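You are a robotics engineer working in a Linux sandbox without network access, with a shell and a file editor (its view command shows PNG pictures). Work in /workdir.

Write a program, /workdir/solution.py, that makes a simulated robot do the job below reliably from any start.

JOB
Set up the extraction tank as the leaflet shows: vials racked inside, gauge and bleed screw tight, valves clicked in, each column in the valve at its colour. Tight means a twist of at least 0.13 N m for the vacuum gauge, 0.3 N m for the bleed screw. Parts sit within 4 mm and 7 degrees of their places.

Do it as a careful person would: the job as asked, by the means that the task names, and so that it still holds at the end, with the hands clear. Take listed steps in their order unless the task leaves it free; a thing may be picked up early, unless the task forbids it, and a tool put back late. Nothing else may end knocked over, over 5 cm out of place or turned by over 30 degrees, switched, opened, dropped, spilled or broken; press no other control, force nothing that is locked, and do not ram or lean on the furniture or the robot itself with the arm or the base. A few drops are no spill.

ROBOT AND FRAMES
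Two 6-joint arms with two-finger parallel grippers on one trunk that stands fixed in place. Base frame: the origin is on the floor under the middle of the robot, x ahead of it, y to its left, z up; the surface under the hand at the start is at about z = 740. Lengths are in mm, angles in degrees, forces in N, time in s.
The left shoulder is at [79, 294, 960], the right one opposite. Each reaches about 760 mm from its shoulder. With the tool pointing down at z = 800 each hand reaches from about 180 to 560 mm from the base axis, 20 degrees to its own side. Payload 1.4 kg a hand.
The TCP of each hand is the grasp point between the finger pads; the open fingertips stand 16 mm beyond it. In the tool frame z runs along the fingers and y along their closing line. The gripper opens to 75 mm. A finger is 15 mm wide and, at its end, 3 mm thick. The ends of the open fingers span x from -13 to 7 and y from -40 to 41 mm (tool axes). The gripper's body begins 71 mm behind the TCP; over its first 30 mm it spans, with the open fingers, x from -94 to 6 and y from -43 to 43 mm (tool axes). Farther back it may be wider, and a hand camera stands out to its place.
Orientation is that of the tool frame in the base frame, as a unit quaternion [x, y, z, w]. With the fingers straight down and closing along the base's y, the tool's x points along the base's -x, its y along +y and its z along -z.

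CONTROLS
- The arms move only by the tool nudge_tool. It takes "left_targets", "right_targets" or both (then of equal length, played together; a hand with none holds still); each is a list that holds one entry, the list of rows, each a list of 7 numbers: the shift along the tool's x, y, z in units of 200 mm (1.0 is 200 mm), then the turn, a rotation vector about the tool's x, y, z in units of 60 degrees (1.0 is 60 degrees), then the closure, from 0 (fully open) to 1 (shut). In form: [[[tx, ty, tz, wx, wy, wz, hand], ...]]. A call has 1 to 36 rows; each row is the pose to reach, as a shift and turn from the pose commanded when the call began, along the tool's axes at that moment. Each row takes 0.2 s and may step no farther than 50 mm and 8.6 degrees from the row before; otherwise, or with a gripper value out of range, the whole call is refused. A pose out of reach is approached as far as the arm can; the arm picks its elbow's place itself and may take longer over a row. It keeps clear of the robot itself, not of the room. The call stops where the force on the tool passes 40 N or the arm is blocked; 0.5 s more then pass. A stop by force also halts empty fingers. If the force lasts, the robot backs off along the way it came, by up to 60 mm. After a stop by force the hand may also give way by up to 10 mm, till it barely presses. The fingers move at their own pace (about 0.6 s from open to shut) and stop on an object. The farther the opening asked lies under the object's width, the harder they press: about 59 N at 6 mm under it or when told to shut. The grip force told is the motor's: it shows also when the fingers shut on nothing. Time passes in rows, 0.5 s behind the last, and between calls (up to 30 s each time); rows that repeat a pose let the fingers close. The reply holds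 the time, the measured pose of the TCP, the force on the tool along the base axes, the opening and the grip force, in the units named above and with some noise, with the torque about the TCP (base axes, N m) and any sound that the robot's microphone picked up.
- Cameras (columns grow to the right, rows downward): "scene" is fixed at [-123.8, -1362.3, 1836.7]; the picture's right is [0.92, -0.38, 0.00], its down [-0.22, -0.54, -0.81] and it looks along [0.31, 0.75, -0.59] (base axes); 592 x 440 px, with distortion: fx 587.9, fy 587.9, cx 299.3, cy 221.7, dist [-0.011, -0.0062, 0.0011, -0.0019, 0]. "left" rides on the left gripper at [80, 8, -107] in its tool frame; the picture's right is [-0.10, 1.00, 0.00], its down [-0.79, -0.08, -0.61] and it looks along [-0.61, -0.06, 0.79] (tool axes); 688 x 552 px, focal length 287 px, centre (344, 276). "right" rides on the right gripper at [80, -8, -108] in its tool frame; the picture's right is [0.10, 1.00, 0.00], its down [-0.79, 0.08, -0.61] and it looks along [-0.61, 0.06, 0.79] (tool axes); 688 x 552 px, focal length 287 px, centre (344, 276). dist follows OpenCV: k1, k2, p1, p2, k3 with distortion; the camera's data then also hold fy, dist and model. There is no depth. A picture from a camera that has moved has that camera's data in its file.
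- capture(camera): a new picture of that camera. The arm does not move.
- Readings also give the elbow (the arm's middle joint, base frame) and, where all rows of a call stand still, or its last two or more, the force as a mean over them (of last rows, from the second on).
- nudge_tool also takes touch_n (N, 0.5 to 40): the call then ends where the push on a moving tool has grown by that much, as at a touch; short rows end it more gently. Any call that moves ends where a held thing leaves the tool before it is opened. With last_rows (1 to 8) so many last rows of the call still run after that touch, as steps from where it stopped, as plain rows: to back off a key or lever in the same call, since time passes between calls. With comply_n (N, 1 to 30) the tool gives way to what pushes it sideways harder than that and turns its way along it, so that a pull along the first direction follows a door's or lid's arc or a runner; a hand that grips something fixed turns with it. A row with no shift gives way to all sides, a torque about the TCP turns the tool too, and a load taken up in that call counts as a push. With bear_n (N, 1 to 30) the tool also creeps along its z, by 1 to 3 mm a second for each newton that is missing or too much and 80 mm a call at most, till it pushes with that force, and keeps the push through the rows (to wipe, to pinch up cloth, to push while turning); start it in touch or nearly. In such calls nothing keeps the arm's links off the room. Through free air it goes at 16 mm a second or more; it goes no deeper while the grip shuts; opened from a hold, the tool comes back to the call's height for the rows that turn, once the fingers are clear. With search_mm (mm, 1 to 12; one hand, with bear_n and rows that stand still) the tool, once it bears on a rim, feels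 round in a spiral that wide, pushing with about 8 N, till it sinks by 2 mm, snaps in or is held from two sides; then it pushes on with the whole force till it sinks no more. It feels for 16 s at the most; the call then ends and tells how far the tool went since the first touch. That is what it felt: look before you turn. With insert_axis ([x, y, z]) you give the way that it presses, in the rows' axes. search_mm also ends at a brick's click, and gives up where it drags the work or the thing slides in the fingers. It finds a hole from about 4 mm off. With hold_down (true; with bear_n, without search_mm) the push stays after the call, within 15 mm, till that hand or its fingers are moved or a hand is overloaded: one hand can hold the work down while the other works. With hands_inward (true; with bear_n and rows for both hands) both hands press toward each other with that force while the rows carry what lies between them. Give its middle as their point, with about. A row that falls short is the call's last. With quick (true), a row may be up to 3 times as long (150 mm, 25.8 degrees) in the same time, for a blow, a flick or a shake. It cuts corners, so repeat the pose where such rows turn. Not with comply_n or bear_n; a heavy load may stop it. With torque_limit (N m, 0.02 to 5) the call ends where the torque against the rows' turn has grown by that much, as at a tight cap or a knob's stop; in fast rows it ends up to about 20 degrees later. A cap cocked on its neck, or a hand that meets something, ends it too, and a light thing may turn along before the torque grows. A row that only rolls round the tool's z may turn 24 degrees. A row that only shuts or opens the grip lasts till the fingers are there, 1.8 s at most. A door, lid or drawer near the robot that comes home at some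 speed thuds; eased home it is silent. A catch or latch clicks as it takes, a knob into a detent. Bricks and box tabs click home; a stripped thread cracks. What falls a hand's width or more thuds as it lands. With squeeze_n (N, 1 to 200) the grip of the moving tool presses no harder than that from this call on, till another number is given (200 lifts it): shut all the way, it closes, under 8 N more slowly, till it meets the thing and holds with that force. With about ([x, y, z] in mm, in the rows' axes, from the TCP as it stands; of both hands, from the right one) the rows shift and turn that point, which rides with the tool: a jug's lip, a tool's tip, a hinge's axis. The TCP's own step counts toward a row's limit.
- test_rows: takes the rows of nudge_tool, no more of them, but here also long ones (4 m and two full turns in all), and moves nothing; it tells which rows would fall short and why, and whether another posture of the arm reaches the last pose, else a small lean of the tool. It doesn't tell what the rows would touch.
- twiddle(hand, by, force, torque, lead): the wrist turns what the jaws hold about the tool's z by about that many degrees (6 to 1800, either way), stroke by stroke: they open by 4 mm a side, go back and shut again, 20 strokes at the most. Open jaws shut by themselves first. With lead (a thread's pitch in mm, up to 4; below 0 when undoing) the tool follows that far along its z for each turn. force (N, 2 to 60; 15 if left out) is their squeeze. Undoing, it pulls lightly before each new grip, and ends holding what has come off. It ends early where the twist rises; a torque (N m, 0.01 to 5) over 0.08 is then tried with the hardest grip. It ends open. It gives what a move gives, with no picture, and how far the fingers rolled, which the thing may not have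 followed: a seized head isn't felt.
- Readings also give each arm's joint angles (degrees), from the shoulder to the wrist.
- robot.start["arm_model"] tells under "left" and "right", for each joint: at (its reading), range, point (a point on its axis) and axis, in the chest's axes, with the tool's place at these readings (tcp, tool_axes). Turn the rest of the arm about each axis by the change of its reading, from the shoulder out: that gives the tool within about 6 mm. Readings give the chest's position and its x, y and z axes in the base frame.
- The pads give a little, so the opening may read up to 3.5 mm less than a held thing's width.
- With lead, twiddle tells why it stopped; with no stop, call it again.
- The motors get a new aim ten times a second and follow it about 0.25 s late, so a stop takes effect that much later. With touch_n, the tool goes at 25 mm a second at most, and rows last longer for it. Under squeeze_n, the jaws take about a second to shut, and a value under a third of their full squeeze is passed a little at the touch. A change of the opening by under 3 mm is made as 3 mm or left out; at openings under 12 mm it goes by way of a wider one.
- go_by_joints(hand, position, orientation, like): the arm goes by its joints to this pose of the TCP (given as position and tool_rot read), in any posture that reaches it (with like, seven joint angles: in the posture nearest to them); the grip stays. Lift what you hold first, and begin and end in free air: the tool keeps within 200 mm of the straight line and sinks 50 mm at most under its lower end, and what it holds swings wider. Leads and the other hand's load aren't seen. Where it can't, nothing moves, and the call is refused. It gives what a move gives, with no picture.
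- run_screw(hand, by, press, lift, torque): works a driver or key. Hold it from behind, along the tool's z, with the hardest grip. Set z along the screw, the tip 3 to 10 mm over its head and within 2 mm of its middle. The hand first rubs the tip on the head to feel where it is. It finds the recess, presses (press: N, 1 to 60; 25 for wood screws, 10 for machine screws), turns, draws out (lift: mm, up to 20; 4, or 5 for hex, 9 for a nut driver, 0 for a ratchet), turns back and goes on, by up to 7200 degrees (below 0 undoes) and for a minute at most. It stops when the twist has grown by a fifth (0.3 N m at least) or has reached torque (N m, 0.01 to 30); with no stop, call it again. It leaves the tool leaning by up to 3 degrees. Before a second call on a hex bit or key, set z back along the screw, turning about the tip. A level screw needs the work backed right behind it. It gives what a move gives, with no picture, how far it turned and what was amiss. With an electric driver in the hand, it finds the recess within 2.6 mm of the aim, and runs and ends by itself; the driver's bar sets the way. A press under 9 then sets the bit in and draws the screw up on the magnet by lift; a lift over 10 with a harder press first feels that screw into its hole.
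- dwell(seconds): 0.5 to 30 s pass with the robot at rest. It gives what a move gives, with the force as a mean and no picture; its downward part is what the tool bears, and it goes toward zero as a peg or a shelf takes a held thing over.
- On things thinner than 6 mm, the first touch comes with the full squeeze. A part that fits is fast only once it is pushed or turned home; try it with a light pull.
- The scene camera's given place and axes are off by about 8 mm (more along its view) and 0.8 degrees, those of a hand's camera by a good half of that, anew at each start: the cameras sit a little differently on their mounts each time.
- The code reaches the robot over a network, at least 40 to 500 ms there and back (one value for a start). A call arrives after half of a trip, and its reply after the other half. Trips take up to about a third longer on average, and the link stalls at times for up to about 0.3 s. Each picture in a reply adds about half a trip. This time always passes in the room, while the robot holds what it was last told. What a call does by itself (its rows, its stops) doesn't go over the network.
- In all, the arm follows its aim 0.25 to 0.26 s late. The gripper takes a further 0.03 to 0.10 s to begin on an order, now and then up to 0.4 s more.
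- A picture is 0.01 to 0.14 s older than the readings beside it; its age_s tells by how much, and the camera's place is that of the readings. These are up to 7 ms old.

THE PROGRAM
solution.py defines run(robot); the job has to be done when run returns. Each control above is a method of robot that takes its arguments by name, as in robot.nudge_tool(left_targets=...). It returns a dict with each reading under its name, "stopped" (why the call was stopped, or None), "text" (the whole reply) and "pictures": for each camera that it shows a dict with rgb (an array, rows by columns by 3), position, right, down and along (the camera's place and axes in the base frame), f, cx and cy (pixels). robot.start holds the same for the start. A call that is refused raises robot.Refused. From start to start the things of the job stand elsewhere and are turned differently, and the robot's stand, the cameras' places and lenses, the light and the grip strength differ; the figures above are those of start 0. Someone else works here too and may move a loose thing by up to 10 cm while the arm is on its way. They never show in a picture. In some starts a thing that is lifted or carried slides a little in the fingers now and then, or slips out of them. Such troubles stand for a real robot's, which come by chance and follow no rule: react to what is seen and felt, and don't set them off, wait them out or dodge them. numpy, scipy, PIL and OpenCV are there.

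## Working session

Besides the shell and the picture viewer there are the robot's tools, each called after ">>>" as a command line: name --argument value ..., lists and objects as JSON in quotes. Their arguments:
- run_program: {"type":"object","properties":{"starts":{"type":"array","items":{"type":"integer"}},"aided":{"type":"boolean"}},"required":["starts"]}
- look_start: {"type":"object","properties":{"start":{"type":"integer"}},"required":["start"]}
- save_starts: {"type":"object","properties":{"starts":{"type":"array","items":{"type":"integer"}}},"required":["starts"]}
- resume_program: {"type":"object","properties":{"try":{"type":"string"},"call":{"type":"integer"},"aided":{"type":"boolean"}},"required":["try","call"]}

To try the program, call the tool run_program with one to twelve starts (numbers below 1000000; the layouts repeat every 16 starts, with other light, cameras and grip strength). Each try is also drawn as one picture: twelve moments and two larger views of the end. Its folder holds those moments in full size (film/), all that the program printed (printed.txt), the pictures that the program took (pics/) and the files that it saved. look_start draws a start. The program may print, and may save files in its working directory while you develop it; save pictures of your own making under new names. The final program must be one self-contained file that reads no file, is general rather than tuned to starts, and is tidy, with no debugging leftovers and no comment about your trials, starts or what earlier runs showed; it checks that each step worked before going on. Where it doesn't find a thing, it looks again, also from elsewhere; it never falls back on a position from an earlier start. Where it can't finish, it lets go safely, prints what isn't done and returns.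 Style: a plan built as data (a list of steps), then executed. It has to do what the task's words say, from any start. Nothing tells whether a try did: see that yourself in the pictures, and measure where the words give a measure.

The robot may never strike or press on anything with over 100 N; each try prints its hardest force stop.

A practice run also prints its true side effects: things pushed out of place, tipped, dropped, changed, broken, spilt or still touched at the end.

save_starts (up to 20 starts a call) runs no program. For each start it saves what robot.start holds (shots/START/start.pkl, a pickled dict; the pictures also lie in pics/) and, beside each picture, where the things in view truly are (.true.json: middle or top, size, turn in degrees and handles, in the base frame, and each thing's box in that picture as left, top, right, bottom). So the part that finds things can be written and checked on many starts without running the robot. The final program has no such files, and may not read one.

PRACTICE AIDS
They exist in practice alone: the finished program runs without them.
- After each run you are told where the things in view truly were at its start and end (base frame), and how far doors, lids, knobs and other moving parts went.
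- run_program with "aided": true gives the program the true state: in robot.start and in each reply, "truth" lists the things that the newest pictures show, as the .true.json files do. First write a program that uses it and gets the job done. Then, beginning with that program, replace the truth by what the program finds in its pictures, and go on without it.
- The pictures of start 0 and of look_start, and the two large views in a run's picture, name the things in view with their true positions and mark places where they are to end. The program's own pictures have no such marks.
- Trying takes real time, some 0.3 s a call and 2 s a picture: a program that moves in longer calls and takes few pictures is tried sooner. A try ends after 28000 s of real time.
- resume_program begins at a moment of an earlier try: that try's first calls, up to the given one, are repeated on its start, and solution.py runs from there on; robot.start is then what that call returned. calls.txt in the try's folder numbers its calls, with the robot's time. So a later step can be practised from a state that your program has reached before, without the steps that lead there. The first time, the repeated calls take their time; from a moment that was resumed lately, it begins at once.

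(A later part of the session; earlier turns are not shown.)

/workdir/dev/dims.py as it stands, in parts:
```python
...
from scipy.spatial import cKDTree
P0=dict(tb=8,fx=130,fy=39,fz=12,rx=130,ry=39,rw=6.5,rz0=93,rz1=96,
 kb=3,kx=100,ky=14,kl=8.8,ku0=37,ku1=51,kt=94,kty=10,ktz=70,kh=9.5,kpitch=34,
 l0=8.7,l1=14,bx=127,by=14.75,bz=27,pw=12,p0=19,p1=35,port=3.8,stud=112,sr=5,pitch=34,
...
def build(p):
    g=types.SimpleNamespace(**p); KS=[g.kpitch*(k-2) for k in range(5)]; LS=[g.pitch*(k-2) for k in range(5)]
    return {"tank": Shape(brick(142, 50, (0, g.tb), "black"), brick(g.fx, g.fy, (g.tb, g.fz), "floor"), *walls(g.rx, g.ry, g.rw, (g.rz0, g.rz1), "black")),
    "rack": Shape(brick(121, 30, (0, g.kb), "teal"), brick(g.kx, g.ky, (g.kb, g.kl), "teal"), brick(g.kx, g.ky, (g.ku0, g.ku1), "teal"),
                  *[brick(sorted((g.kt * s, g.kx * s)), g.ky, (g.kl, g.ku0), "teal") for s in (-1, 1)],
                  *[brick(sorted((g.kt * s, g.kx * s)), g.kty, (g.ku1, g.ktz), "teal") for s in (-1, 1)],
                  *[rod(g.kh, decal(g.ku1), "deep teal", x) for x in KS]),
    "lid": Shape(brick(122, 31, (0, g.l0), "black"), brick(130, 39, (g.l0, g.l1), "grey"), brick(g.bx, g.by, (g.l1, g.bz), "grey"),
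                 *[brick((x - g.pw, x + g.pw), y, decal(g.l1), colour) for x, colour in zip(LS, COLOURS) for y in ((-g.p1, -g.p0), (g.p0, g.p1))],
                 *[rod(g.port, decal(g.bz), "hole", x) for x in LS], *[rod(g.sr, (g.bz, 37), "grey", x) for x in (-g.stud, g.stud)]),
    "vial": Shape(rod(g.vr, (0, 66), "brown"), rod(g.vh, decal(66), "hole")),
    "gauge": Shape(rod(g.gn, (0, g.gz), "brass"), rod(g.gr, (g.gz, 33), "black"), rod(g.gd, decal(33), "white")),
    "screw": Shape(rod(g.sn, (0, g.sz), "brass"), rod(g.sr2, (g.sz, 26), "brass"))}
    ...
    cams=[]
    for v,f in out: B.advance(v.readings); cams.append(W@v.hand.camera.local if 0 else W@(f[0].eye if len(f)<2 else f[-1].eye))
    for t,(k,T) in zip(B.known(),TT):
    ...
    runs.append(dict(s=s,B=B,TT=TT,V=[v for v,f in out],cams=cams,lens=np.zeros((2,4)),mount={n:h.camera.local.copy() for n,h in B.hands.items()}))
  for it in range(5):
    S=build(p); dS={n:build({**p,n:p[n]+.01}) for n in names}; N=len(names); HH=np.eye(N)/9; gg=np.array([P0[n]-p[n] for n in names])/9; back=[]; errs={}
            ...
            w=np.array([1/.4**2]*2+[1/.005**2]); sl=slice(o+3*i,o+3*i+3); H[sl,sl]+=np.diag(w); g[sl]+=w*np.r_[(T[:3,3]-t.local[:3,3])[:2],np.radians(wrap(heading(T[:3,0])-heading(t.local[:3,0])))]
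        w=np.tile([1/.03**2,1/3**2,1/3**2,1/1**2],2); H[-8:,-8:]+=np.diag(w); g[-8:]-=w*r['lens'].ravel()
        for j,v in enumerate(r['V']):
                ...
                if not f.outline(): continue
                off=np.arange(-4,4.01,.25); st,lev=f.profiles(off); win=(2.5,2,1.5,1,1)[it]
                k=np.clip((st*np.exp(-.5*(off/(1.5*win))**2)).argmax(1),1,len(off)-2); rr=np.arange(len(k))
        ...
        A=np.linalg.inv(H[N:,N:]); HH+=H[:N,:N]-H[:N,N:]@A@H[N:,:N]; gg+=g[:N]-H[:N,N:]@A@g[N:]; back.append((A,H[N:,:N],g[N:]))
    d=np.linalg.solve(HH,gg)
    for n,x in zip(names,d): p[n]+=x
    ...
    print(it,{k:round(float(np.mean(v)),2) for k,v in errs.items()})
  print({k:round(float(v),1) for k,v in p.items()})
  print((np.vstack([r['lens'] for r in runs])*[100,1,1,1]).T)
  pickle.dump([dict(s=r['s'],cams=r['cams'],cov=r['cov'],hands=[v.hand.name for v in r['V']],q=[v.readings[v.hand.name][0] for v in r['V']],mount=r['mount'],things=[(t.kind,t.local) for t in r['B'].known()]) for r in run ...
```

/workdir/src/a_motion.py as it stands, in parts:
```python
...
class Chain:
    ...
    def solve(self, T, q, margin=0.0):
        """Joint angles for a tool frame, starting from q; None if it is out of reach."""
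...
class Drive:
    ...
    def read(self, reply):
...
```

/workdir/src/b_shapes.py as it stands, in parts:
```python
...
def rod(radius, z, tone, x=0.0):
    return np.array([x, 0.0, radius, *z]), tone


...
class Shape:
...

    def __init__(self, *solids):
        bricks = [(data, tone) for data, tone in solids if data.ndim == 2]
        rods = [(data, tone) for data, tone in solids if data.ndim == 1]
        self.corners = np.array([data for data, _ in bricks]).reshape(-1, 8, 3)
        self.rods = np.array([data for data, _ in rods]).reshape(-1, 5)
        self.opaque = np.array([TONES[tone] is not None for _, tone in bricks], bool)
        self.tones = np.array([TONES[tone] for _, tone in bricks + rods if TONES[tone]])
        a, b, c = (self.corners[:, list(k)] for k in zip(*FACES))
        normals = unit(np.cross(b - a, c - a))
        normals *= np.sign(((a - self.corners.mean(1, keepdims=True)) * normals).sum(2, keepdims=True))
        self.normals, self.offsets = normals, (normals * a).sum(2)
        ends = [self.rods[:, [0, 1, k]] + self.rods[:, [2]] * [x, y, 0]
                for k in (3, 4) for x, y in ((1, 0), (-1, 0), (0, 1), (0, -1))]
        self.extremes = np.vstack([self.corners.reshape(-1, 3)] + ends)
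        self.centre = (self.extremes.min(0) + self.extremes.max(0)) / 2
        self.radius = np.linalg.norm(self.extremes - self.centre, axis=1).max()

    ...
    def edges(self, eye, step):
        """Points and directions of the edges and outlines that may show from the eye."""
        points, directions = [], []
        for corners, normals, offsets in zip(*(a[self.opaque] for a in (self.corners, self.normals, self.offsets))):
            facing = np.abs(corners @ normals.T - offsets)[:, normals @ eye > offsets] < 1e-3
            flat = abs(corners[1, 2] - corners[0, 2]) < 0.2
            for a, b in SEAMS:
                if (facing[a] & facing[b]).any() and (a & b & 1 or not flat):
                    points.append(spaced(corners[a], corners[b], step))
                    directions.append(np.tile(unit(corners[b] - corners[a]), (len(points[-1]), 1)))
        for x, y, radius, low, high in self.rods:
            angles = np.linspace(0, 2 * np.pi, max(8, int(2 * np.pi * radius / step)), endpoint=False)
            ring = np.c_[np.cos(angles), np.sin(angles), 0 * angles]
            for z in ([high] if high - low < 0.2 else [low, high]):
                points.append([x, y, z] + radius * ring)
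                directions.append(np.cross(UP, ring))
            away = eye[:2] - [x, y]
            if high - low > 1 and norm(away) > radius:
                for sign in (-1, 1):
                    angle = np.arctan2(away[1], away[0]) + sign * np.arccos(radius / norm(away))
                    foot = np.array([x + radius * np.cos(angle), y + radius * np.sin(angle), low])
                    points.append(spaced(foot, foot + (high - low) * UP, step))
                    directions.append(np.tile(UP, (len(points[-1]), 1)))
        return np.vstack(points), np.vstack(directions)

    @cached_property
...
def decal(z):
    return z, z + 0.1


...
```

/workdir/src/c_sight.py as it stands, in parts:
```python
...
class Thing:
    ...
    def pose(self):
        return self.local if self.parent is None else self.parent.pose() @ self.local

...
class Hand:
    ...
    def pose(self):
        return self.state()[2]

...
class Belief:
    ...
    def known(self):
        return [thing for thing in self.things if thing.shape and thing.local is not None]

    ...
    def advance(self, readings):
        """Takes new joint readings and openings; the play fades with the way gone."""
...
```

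View /workdir/v/a.png

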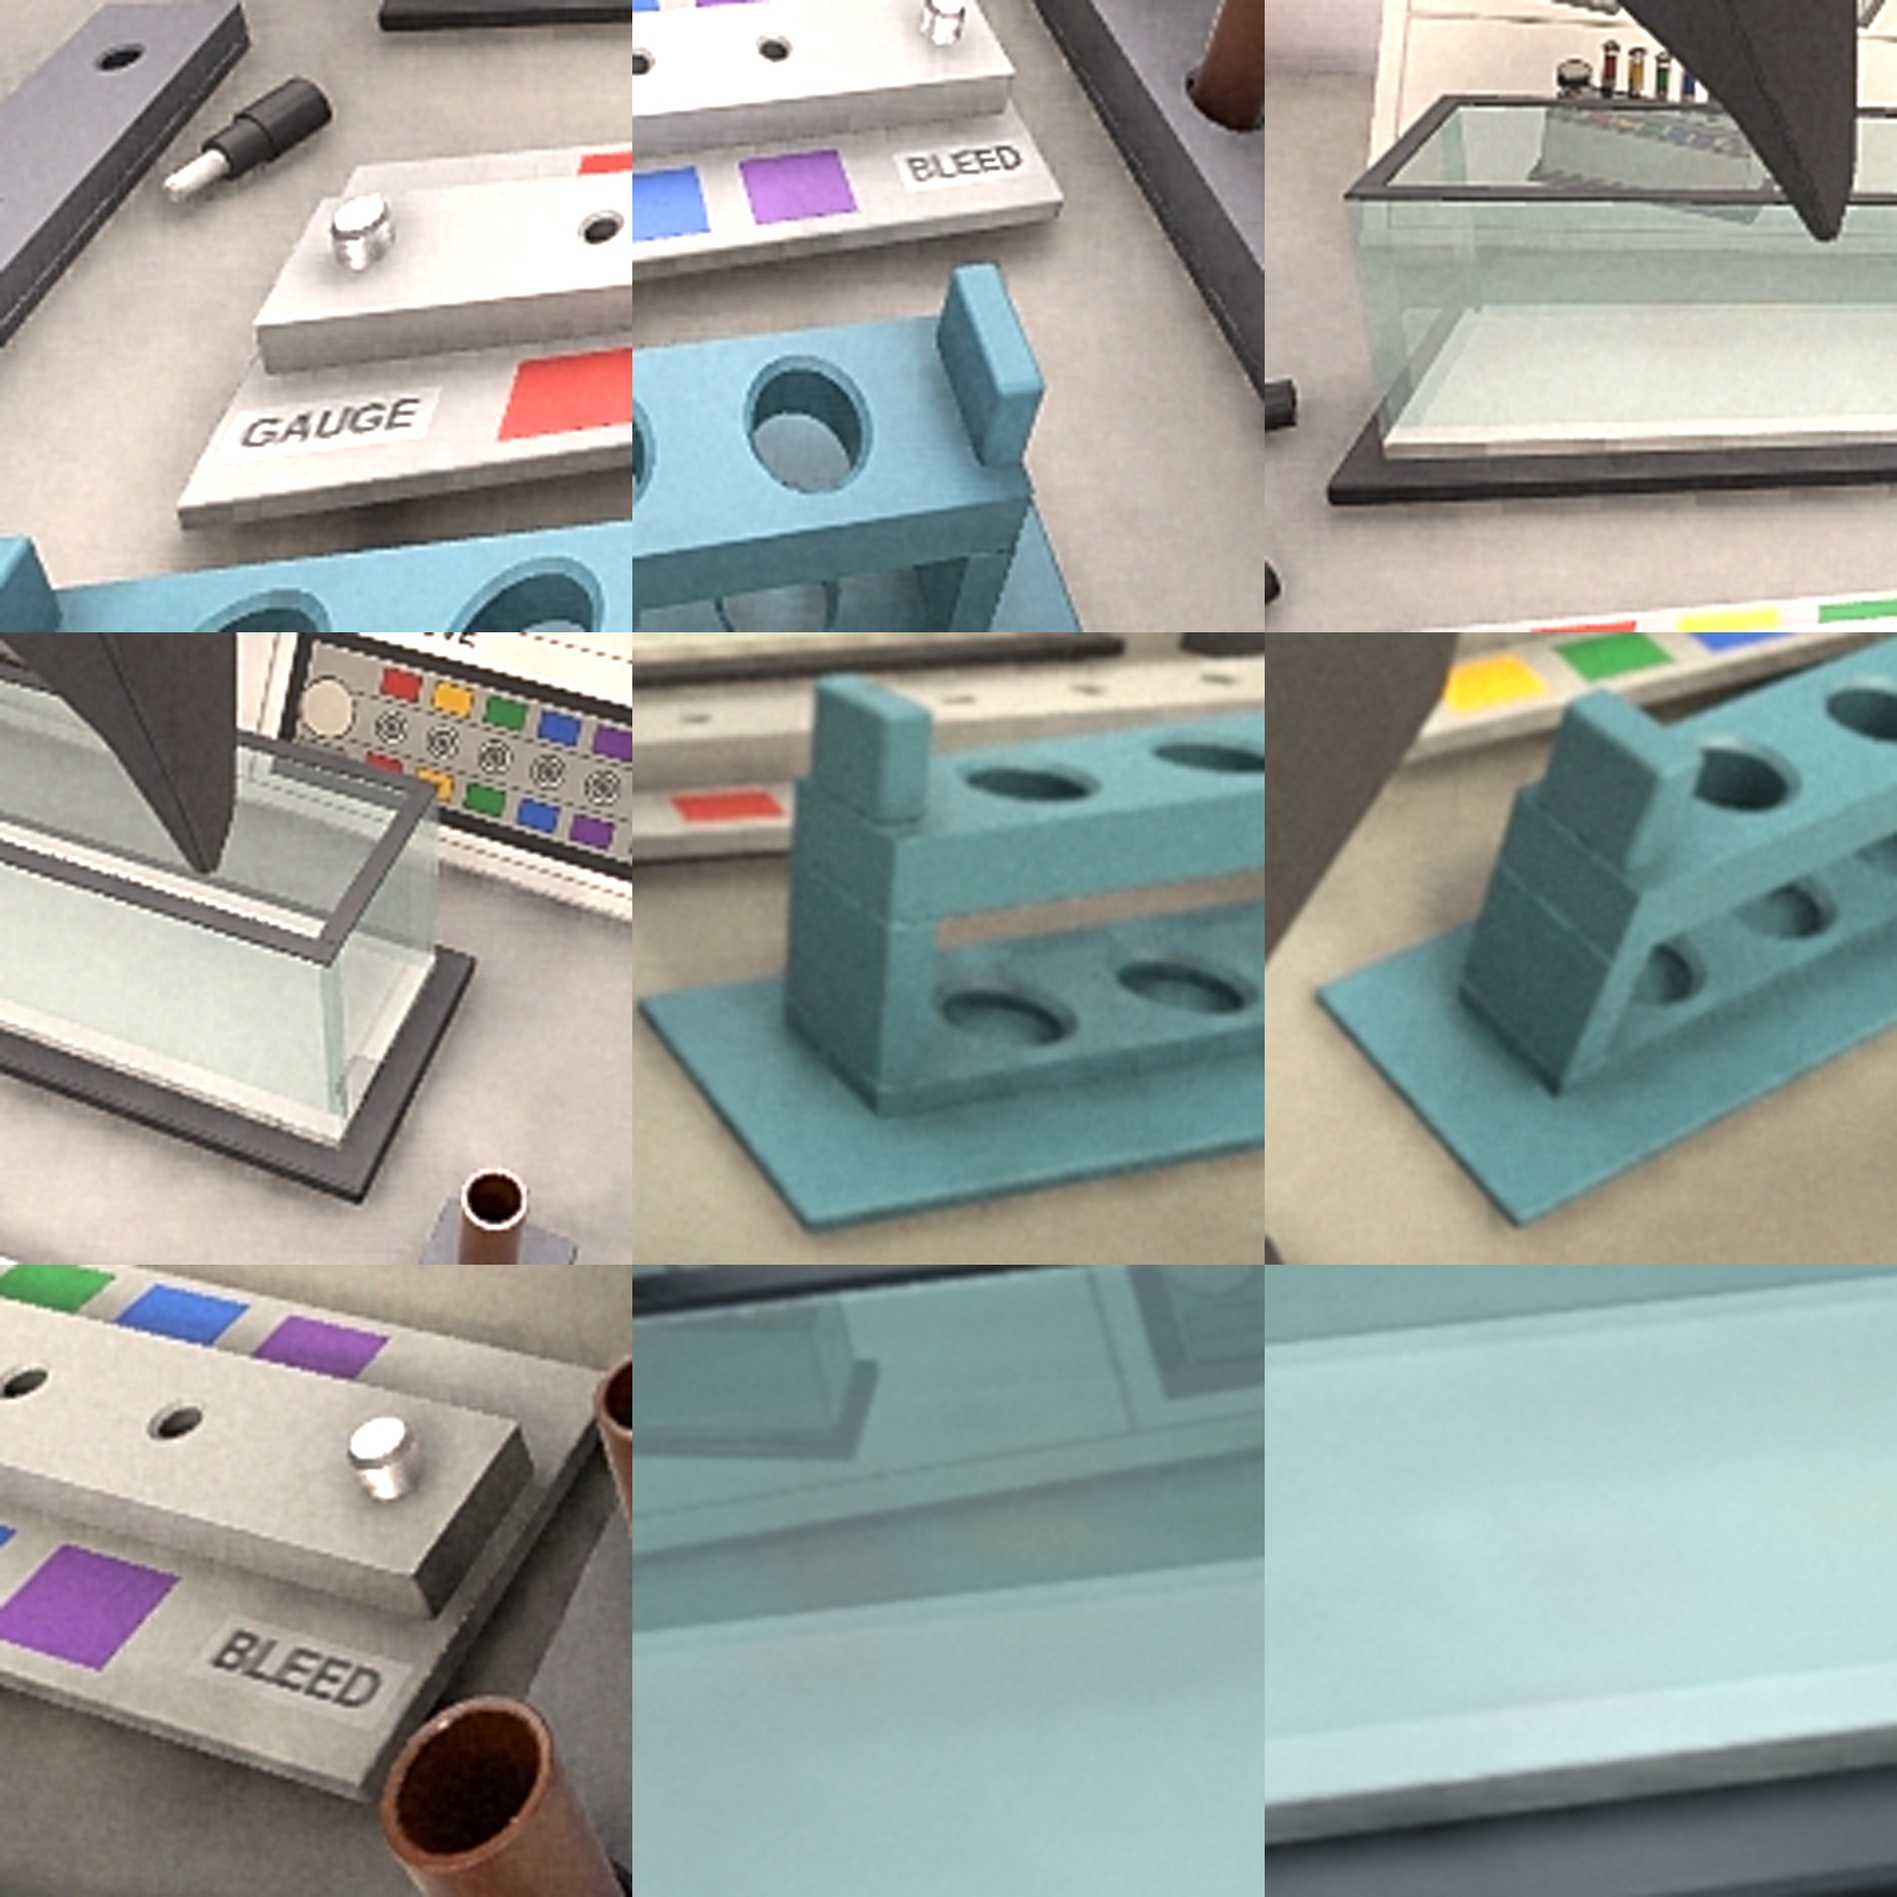

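```bash
cd /workdir && python3 - <<'E'
p='/workdir/src/b_shapes.py'; s=open(p).read()
s=s.replace('''    def __init__(self, *solids):
''','''    def __init__(self, *solids, shaded_to=-np.inf):
        self.shaded_to = shaded_to                # edges under this height are lost in the thing's own shadow
''')
s=s.replace('''        return np.vstack(points), np.vstack(directions)
''','''        points, directions = np.vstack(points), np.vstack(directions)
        return points[points[:, 2] > self.shaded_to], directions[points[:, 2] > self.shaded_to]
''')
open(p,'w').write(s)
p='/workdir/dev/dims.py'; s=open(p).read()
s=s.replace("rz0=93,rz1=96","rz1=95.5").replace("(g.rz0, g.rz1)","(g.rz1-.5, g.rz1)").replace("l0=8.7,","").replace("g.l0","8.7").replace("kh=9.5,kpitch=34,","").replace("KS=[g.kpitch*(k-2) for k in range(5)]; ","")
s=s.replace('''for s in (-1, 1)],
                  *[rod(g.kh, decal(g.ku1), "deep teal", x) for x in KS]),''','for s in (-1, 1)]),').replace('''for x in (-g.stud, g.stud)]),''','for x in (-g.stud, g.stud)],shaded_to=10),')
s=s.replace("for v,f in out: B.advance(v.readings); cams.append(W@v.hand.camera.local if 0 else W@(f[0].eye if len(f)<2 else f[-1].eye))","for v,f in out: B.advance(v.readings); cams.append(W@v.hand.camera.pose())")
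s=s.replace("for it in range(5)","for it in range(8)").replace("(2.5,2,1.5,1,1)","(2.5,2.5,2,1.5,1,.8,.8,.8)").replace("w=np.tile([1/.03**2,1/3**2,1/3**2,1/1**2],2)","w=np.tile([1/.03**2,1/3**2,1/3**2,1/1**2],2)*([1e6,1e6,1e6,1]*2 if it<6 else 1)")
s=s.replace("d=np.linalg.solve(HH,gg)","d=np.linalg.solve(HH,gg)*(it>1)")
s=s.replace("  print({k:round(float(v),1) for k,v in p.items()})\n","    if it in (5,7): print({k:round(float(v),1) for k,v in p.items()})\n    if it==5: out=[dict(s=r['s'],cams=list(r['cams']),cov=r['cov'],hands=[v.hand.name for v in r['V']],q=[v.readings[v.hand.name][0] for v in r['V']],mount=r['mount'],things=[(t.kind,t.local) for t in r['B'].known()]) for r in runs]; pickle.dump(out,open('dev/cams.pkl','wb'))\n")
s=s[:s.index("  pickle.dump([dict(s=r['s'],cams=r['cams']")]
open(p,'w').write(s)
E
export OMP_NUM_THREADS=1 OPENBLAS_NUM_THREADS=1; time python3 dev/dims.py
```

```text
0 {'lid': 1.27, 'rack': 1.61, 'tank': 1.73, 'vial': 1.63, 'gauge': 1.52, 'screw': 1.3}
1 {'lid': 0.83, 'rack': 1.34, 'tank': 1.2, 'vial': 1.33, 'gauge': 1.02, 'screw': 1.07}
2 {'lid': 0.58, 'rack': 1.02, 'tank': 0.89, 'vial': 0.96, 'gauge': 0.68, 'screw': 0.88}
3 {'lid': 0.42, 'rack': 0.72, 'tank': 0.56, 'vial': 0.65, 'gauge': 0.48, 'screw': 0.71}
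4 {'lid': 0.35, 'rack': 0.51, 'tank': 0.41, 'vial': 0.5, 'gauge': 0.38, 'screw': 0.57}
5 {'lid': 0.32, 'rack': 0.4, 'tank': 0.33, 'vial': 0.43, 'gauge': 0.33, 'screw': 0.49}
{'tb': 7.6, 'fx': 130.1, 'fy': 39.0, 'fz': 12.7, 'rx': 130.7, 'ry': 39.3, 'rw': 8.1, 'rz1': 92.5, 'kb': 3.1, 'kx': 99.7, 'ky': 14.0, 'kl': 9.4, 'ku0': 33.9, 'ku1': 51.6, 'kt': 92.5, 'kty': 9.6, 'ktz': 68.9, 'l1': 11.7, 'bx': 125.7, 'by': 15.1, 'bz': 25.3, 'pw': 12.0, 'p0': 19.0, 'p1': 34.9, 'port': 3.3, 'stud': 111.5, 'sr': 5.2, 'pitch': 34.0, 'vr': 7.4, 'vh': 6.3, 'gn': 9.5, 'gz': 14.3, 'gr': 19.9, 'gd': 18.1, 'sn': 9.4, 'sz': 12.7, 'sr2': 13.2}
6 {'lid': 0.31, 'rack': 0.39, 'tank': 0.31, 'vial': 0.43, 'gauge': 0.32, 'screw': 0.49}
7 {'lid': 0.31, 'rack': 0.37, 'tank': 0.29, 'vial': 0.43, 'gauge': 0.32, 'screw': 0.49}
{'tb': 7.3, 'fx': 130.3, 'fy': 39.0, 'fz': 12.7, 'rx': 130.8, 'ry': 39.3, 'rw': 8.1, 'rz1': 92.5, 'kb': 3.1, 'kx': 99.7, 'ky': 13.9, 'kl': 9.1, 'ku0': 33.4, 'ku1': 51.6, 'kt': 92.5, 'kty': 9.5, 'ktz': 68.8, 'l1': 11.5, 'bx': 125.7, 'by': 15.1, 'bz': 25.1, 'pw': 11.9, 'p0': 19.0, 'p1': 34.9, 'port': 3.3, 'stud': 111.6, 'sr': 5.2, 'pitch': 34.0, 'vr': 7.3, 'vh': 6.3, 'gn': 9.5, 'gz': 14.4, 'gr': 19.8, 'gd': 18.1, 'sn': 9.4, 'sz': 12.8, 'sr2': 13.2}
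[[-0.27 -0.09  0.26 -0.69  0.18 -0.13 -0.07 -0.32 -0.36 -0.65 -0.11 -0.64 -0.3  -0.06 -0.23 -0.12 -0.31 -0.11]
 [-0.97 -0.12 -0.29  0.37 -0.29  0.21  0.32  0.06  0.72  1.64  0.15  0.85 -0.63  0.09  0.    0.3  -1.02 -0.35]
 [ 1.31  0.73  1.17 -0.67  1.12  0.3   0.98  0.83 -0.17  0.47  0.99 -0.24  0.78  0.44  1.25  0.95  1.05  1.14]
 [ 0.01  0.01 -0.01  0.07 -0.04  0.08  0.07  0.03 -0.05  0.1   0.02  0.03 -0.07 -0.07 -0.08 -0.07  0.01 -0.07]]
real	1m36.284s
user	1m35.850s
sys	0m0.379s
```

```bash
cd /workdir; ls; ls src dev runs; wc -l src/*.py dev/*.py
```

```text
dev
pics
runs
shots
solution.py
src
start0
v
dev:
ba.py
ba0.pkl
ba0b.pkl
ba2.py
base0.py
base1.py
cal.py
cams.pkl
dims.py
exp6.py
exp_head.py
fingers.py
fitk.py
kin.py
lib.py
mounts.pkl
pick.py
plot.py
sheet.py
stiff.py
t.py
truth.py
zoom.py

runs:
002_start0
003_start0
003_start10
003_start2
003_start4
004_start0
004_start10
004_start2
004_start3
005_start0
005_start13
005_start3
005_start6
006_start0
006_start1
006_start10
006_start11
006_start2
006_start3
006_start4
006_start5
006_start6
006_start7
006_start8
006_start9

src:
a_motion.py
b_shapes.py
c_sight.py
  267 src/a_motion.py
  178 src/b_shapes.py
  379 src/c_sight.py
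   16 dev/ba.py
   76 dev/ba2.py
   42 dev/base0.py
   34 dev/base1.py
   34 dev/cal.py
   71 dev/dims.py
   30 dev/exp6.py
   34 dev/exp_head.py
   64 dev/fingers.py
   34 dev/fitk.py
   43 dev/kin.py
   31 dev/lib.py
   38 dev/pick.py
   14 dev/plot.py
   15 dev/sheet.py
   17 dev/stiff.py
   13 dev/t.py
    8 dev/truth.py
   11 dev/zoom.py
 1449 total
```

```bash
cd /workdir; cat src/a_motion.py
```

```text
from functools import cached_property, lru_cache

import cv2
import numpy as np
from scipy.spatial.transform import Rotation

UP = np.array([0.0, 0.0, 1.0])
BENCH = 740.0
JOINTS = [0, 1, 3, 4, 5, 6]
SPRINGS = np.array([80.0, 80.0, 80.0, 10.0, 10.0, 10.0])     # N m per radian
DEAD_BAND = np.radians([0.3, 0.8, 0.55, 0.5, 0.2, 0.45])     # first guess, refined while moving
LINK_MASSES = [1.5, 1.0, 0.45, 0.4, 0.7]
FULL_OPENING = 75.0


class Trouble(Exception):
    """A step did not work as it should."""


# ---------------------------------------------------------------- geometry

def unit(v):
    v = np.asarray(v, float)
    return v / np.maximum(np.linalg.norm(v, axis=-1, keepdims=True), 1e-12)


def norm(v):
    return float(np.linalg.norm(v))


def turn(v):
    return cv2.Rodrigues(np.asarray(v, float))[0]


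def turn_of(R):
    return Rotation.from_matrix(R).as_rotvec()


def frame(p=(0, 0, 0), R=np.eye(3)):
    T = np.eye(4)
    T[:3, :3], T[:3, 3] = R, p
    return T


def inverse(T):
    return frame(-T[:3, :3].T @ T[:3, 3], T[:3, :3].T)


def apply(T, points):
    return np.asarray(points, float) @ T[:3, :3].T + T[:3, 3]


def shifted(T, d):
    return frame(T[:3, 3] + d, T[:3, :3])


def blend(A, B, s):
    return frame(A[:3, 3] + s * (B[:3, 3] - A[:3, 3]),
                 turn(s * turn_of(B[:3, :3] @ A[:3, :3].T)) @ A[:3, :3])


def gap(A, B):
    """Distance in mm and angle in degrees between two frames."""
    return norm(A[:3, 3] - B[:3, 3]), np.degrees(norm(turn_of(A[:3, :3] @ B[:3, :3].T)))


def spin(degrees):
    return turn([0, 0, np.radians(degrees)])


def heading(v):
    return float(np.degrees(np.arctan2(v[1], v[0])))


def wrap(degrees, period=360.0):
    return (degrees + period / 2) % period - period / 2


def tool(p, yaw=0.0, pitch=0.0):
    """Tool frame that faces along yaw; pitch 0 points down, 90 points level. The pads stay upright."""
    return frame(p, spin(yaw) @ turn([0, -np.radians(pitch), 0]) @ np.diag([-1.0, 1.0, -1.0]))


# ---------------------------------------------------------------- arms

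class Chain:
    """Kinematics of one arm."""

    def __init__(self, model, chest):
        self.at = np.radians(np.array(model["at"])[JOINTS])
        self.low, self.high = np.radians(np.array(model["range"])[JOINTS]).T
        self.points = np.array(model["point"])[JOINTS] + chest
        self.axes = unit(np.array(model["axis"])[JOINTS])
        axes = Rotation.from_matrix(np.array(model["tool_axes"]).T).as_matrix()
        self.home = frame(np.array(model["tcp"]) + chest, axes)

    def forward(self, q):
        """The tool frame, and a point on and the direction of each joint's axis."""
        R, t = np.eye(3), np.zeros(3)
        points, axes = np.empty((6, 3)), np.empty((6, 3))
        for j in range(6):
            points[j], axes[j] = R @ self.points[j] + t, R @ self.axes[j]
            R = R @ turn(self.axes[j] * (q[j] - self.at[j]))
            t = points[j] - R @ self.points[j]
        return frame(t, R) @ self.home, points, axes

    def jacobian(self, q):
        T, points, axes = self.forward(q)
        return np.vstack([np.cross(axes, T[:3, 3] - points).T, axes.T])

    def solve(self, T, q, margin=0.0):
        """Joint angles for a tool frame, starting from q; None if it is out of reach."""
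        low, high = self.low + margin, self.high - margin
        before = np.inf
        for count in range(40):
            now, points, axes = self.forward(q)
            error = np.r_[T[:3, 3] - now[:3, 3], 200 * cv2.Rodrigues(T[:3, :3] @ now[:3, :3].T)[0][:, 0]]
            size = norm(error)
            if size < 0.02:
                return q
            if count > 8 and size > 0.97 * before:
                return None
            before = size
            J = np.vstack([np.cross(axes, now[:3, 3] - points).T, 200 * axes.T])
            step = np.linalg.solve(J.T @ J + (1 + size) * np.eye(6), J.T @ error)
            q = np.clip(q + step * min(1.0, 0.6 / np.abs(step).max()), low, high)
        return None

    def guess(self, T):
        """A posture with the elbow up, from which to solve for a tool frame."""
        wrist = apply(T, [-44, 0, -170]) - self.points[0]
        side = self.axes[0, 2]
        bearing = heading(wrist)
        roll = wrap(heading(T[:3, 1]) - 90 - bearing)
        return np.radians([side * bearing, 35, 75, 45, 90, -side * np.clip(roll, -110, 110)])

    def weight_torques(self, q):
        T, points, axes = self.forward(q)
        centres = np.array([(points[1] + points[2]) / 2, (points[2] + points[3]) / 2,
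                            (points[3] + points[4]) / 2, points[4], points[5] + 30 * T[:3, 2]])
        moments = np.array(LINK_MASSES)[:, None] * centres
        torques = np.zeros(6)
        for j in range(1, 6):
            lever = moments[j - 1:].sum(0) - sum(LINK_MASSES[j - 1:]) * points[j]
            torques[j] = -9.81e-3 * (lever[1] * axes[j, 0] - lever[0] * axes[j, 1])
        return torques


class Drive:
    """Moves one arm by joint paths and makes up for its soft, sticky joints."""

    def __init__(self, name, start):
        self.name = name
        self.chain = Chain(start["arm_model"][name], np.array([0.0, 0.0, round(start["chest position"][2])]))
        self.closure = max(0.0, 1 - start[name + "_opening"] / FULL_OPENING)
        self.read(start)
        self.lag = np.stack([np.zeros(6), DEAD_BAND], 1)          # per joint: bias and half dead band
        self.lag_cov = np.array([np.diag([0.01 ** 2, (0.4 * w) ** 2]) for w in DEAD_BAND])
        self.anchor()

    def read(self, reply):
        name = self.name
        self.told = frame(reply[name + "_position"], Rotation.from_quat(reply[name + "_tool_rot"]).as_matrix())
        rough = np.radians(np.array(reply[name + "_joint angles"])[JOINTS])
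        T = self.chain.forward(rough)[0]
        J = self.chain.jacobian(rough) * np.array([10, 10, 10, 1e3, 1e3, 1e3])[:, None]
        error = np.r_[10 * (self.told[:3, 3] - T[:3, 3]), 1e3 * turn_of(self.told[:3, :3] @ T[:3, :3].T)]
        self.q = rough + np.linalg.solve(J.T @ J + 1e6 * np.eye(6), J.T @ error)
        self.opening = reply[name + "_opening"]
        self.grip_force = reply[name + "_grip_force"]
        self.force = np.array(reply[name + "_contact_force"])
        self.torque = np.array(reply[name + "_ft_torque"])

    def anchor(self):
        """Takes the command to be where the arm is, after a call that moved it by itself."""
        self.aim = self.q.copy()
        self.way = np.zeros(6)
        self.lag[:, 0] = 0
        self.unsettle(0.015)

    def unsettle(self, radians):
        self.lag_cov[:, 0, 0] += radians ** 2

    def aims(self, path, wrench=None):
        """Commanded joint angles that make the arm follow a path while it pushes with a wrench."""
        out, way, mark = [], self.way.copy(), self.q.copy()
        for k, q in enumerate(path):
            moving = np.abs(q - mark) > np.radians(0.04)
            way[moving] = np.sign(q - mark)[moving]
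            mark[moving] = q[moving]
            aim = q + self.lag[:, 0] + self.lag[:, 1] * way
            if wrench is not None:
                aim = aim + self.chain.jacobian(q).T @ (wrench[k] * [1e-3, 1e-3, 1e-3, 1, 1, 1]) / SPRINGS
            out.append(np.clip(aim, self.chain.low + 0.004, self.chain.high - 0.004))
        return out, way

    def learn(self, before):
        """Updates the friction model from where a move through free air has ended."""
        travel = np.abs(self.q - before).max()
        for j in range(6):
            P = self.lag_cov[j] + np.diag([(0.0012 + 0.012 * min(travel, 1.0)) ** 2, 0.0003 ** 2])
            h = np.array([1.0, self.way[j]])
            gain = P @ h / (h @ P @ h + 0.0006 ** 2)
            self.lag[j] += gain * (self.aim[j] - self.q[j] - h @ self.lag[j])
            self.lag[j, 1] = np.clip(self.lag[j, 1], 0.2 * DEAD_BAND[j], 2.5 * DEAD_BAND[j])
            self.lag_cov[j] = P - np.outer(gain, h @ P)

    def row(self, origin, aim):
        T = origin @ self.chain.forward(aim)[0]
        return [float(v) for v in np.r_[T[:3, 3] / 200, np.degrees(turn_of(T[:3, :3])) / 60, self.closure]]


class Body:
    """Both arms, and the calls that move them."""

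    def __init__(self, robot):
        self.robot = robot
        self.drives = {name: Drive(name, robot.start) for name in ("left", "right")}
        self.heard = ""

    def take(self, reply):
        for drive in self.drives.values():
            drive.read(reply)
        self.heard = reply["text"]
        return reply

    def send(self, aims, **options):
        """Plays commanded joint paths of equal length; says whether they ran to their end."""
        drives = [self.drives[name] for name in aims]
        rows = {drive.name: [] for drive in drives}
        last = {drive.name: drive.aim for drive in drives}
        for k in range(len(aims[drives[0].name])):
            steps = [gap(d.chain.forward(last[d.name])[0], d.chain.forward(aims[d.name][k])[0]) for d in drives]
            parts = int(max(max(mm / 44, degrees / 7.6) for mm, degrees in steps)) + 1
            for name in rows:
                rows[name] += [last[name] + (aims[name][k] - last[name]) * (i + 1) / parts for i in range(parts)]
                last[name] = aims[name][k]
        heard = ""
        for first in range(0, len(rows[drives[0].name]), 36):
            targets = {}
            for drive in drives:
                origin = inverse(drive.chain.forward(drive.aim)[0])
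                batch = rows[drive.name][first:first + 36]
                targets[drive.name + "_targets"] = [[drive.row(origin, aim) for aim in batch]]
                drive.aim = batch[-1]
            reply = self.take(self.robot.nudge_tool(**targets, **options))
            self.heard = heard = heard + reply["text"]
            if reply["stopped"] or "reach" in reply["text"]:
                for drive in drives:
                    drive.anchor()
                return False
        return True

    def follow(self, paths, wrenches=None, free=True, **options):
        """Moves along joint paths (one per arm, one entry per row)."""
        count = max(len(path) for path in paths.values())
        aims, before = {}, {}
        for name, path in paths.items():
            drive = self.drives[name]
            before[name] = drive.q
            aims[name], drive.way = drive.aims(path, (wrenches or {}).get(name))
            aims[name] += [aims[name][-1]] * (count - len(path))
        done = self.send(aims, **options)
        if done and free:
            for name in paths:
                self.drives[name].learn(before[name])
        return done
```

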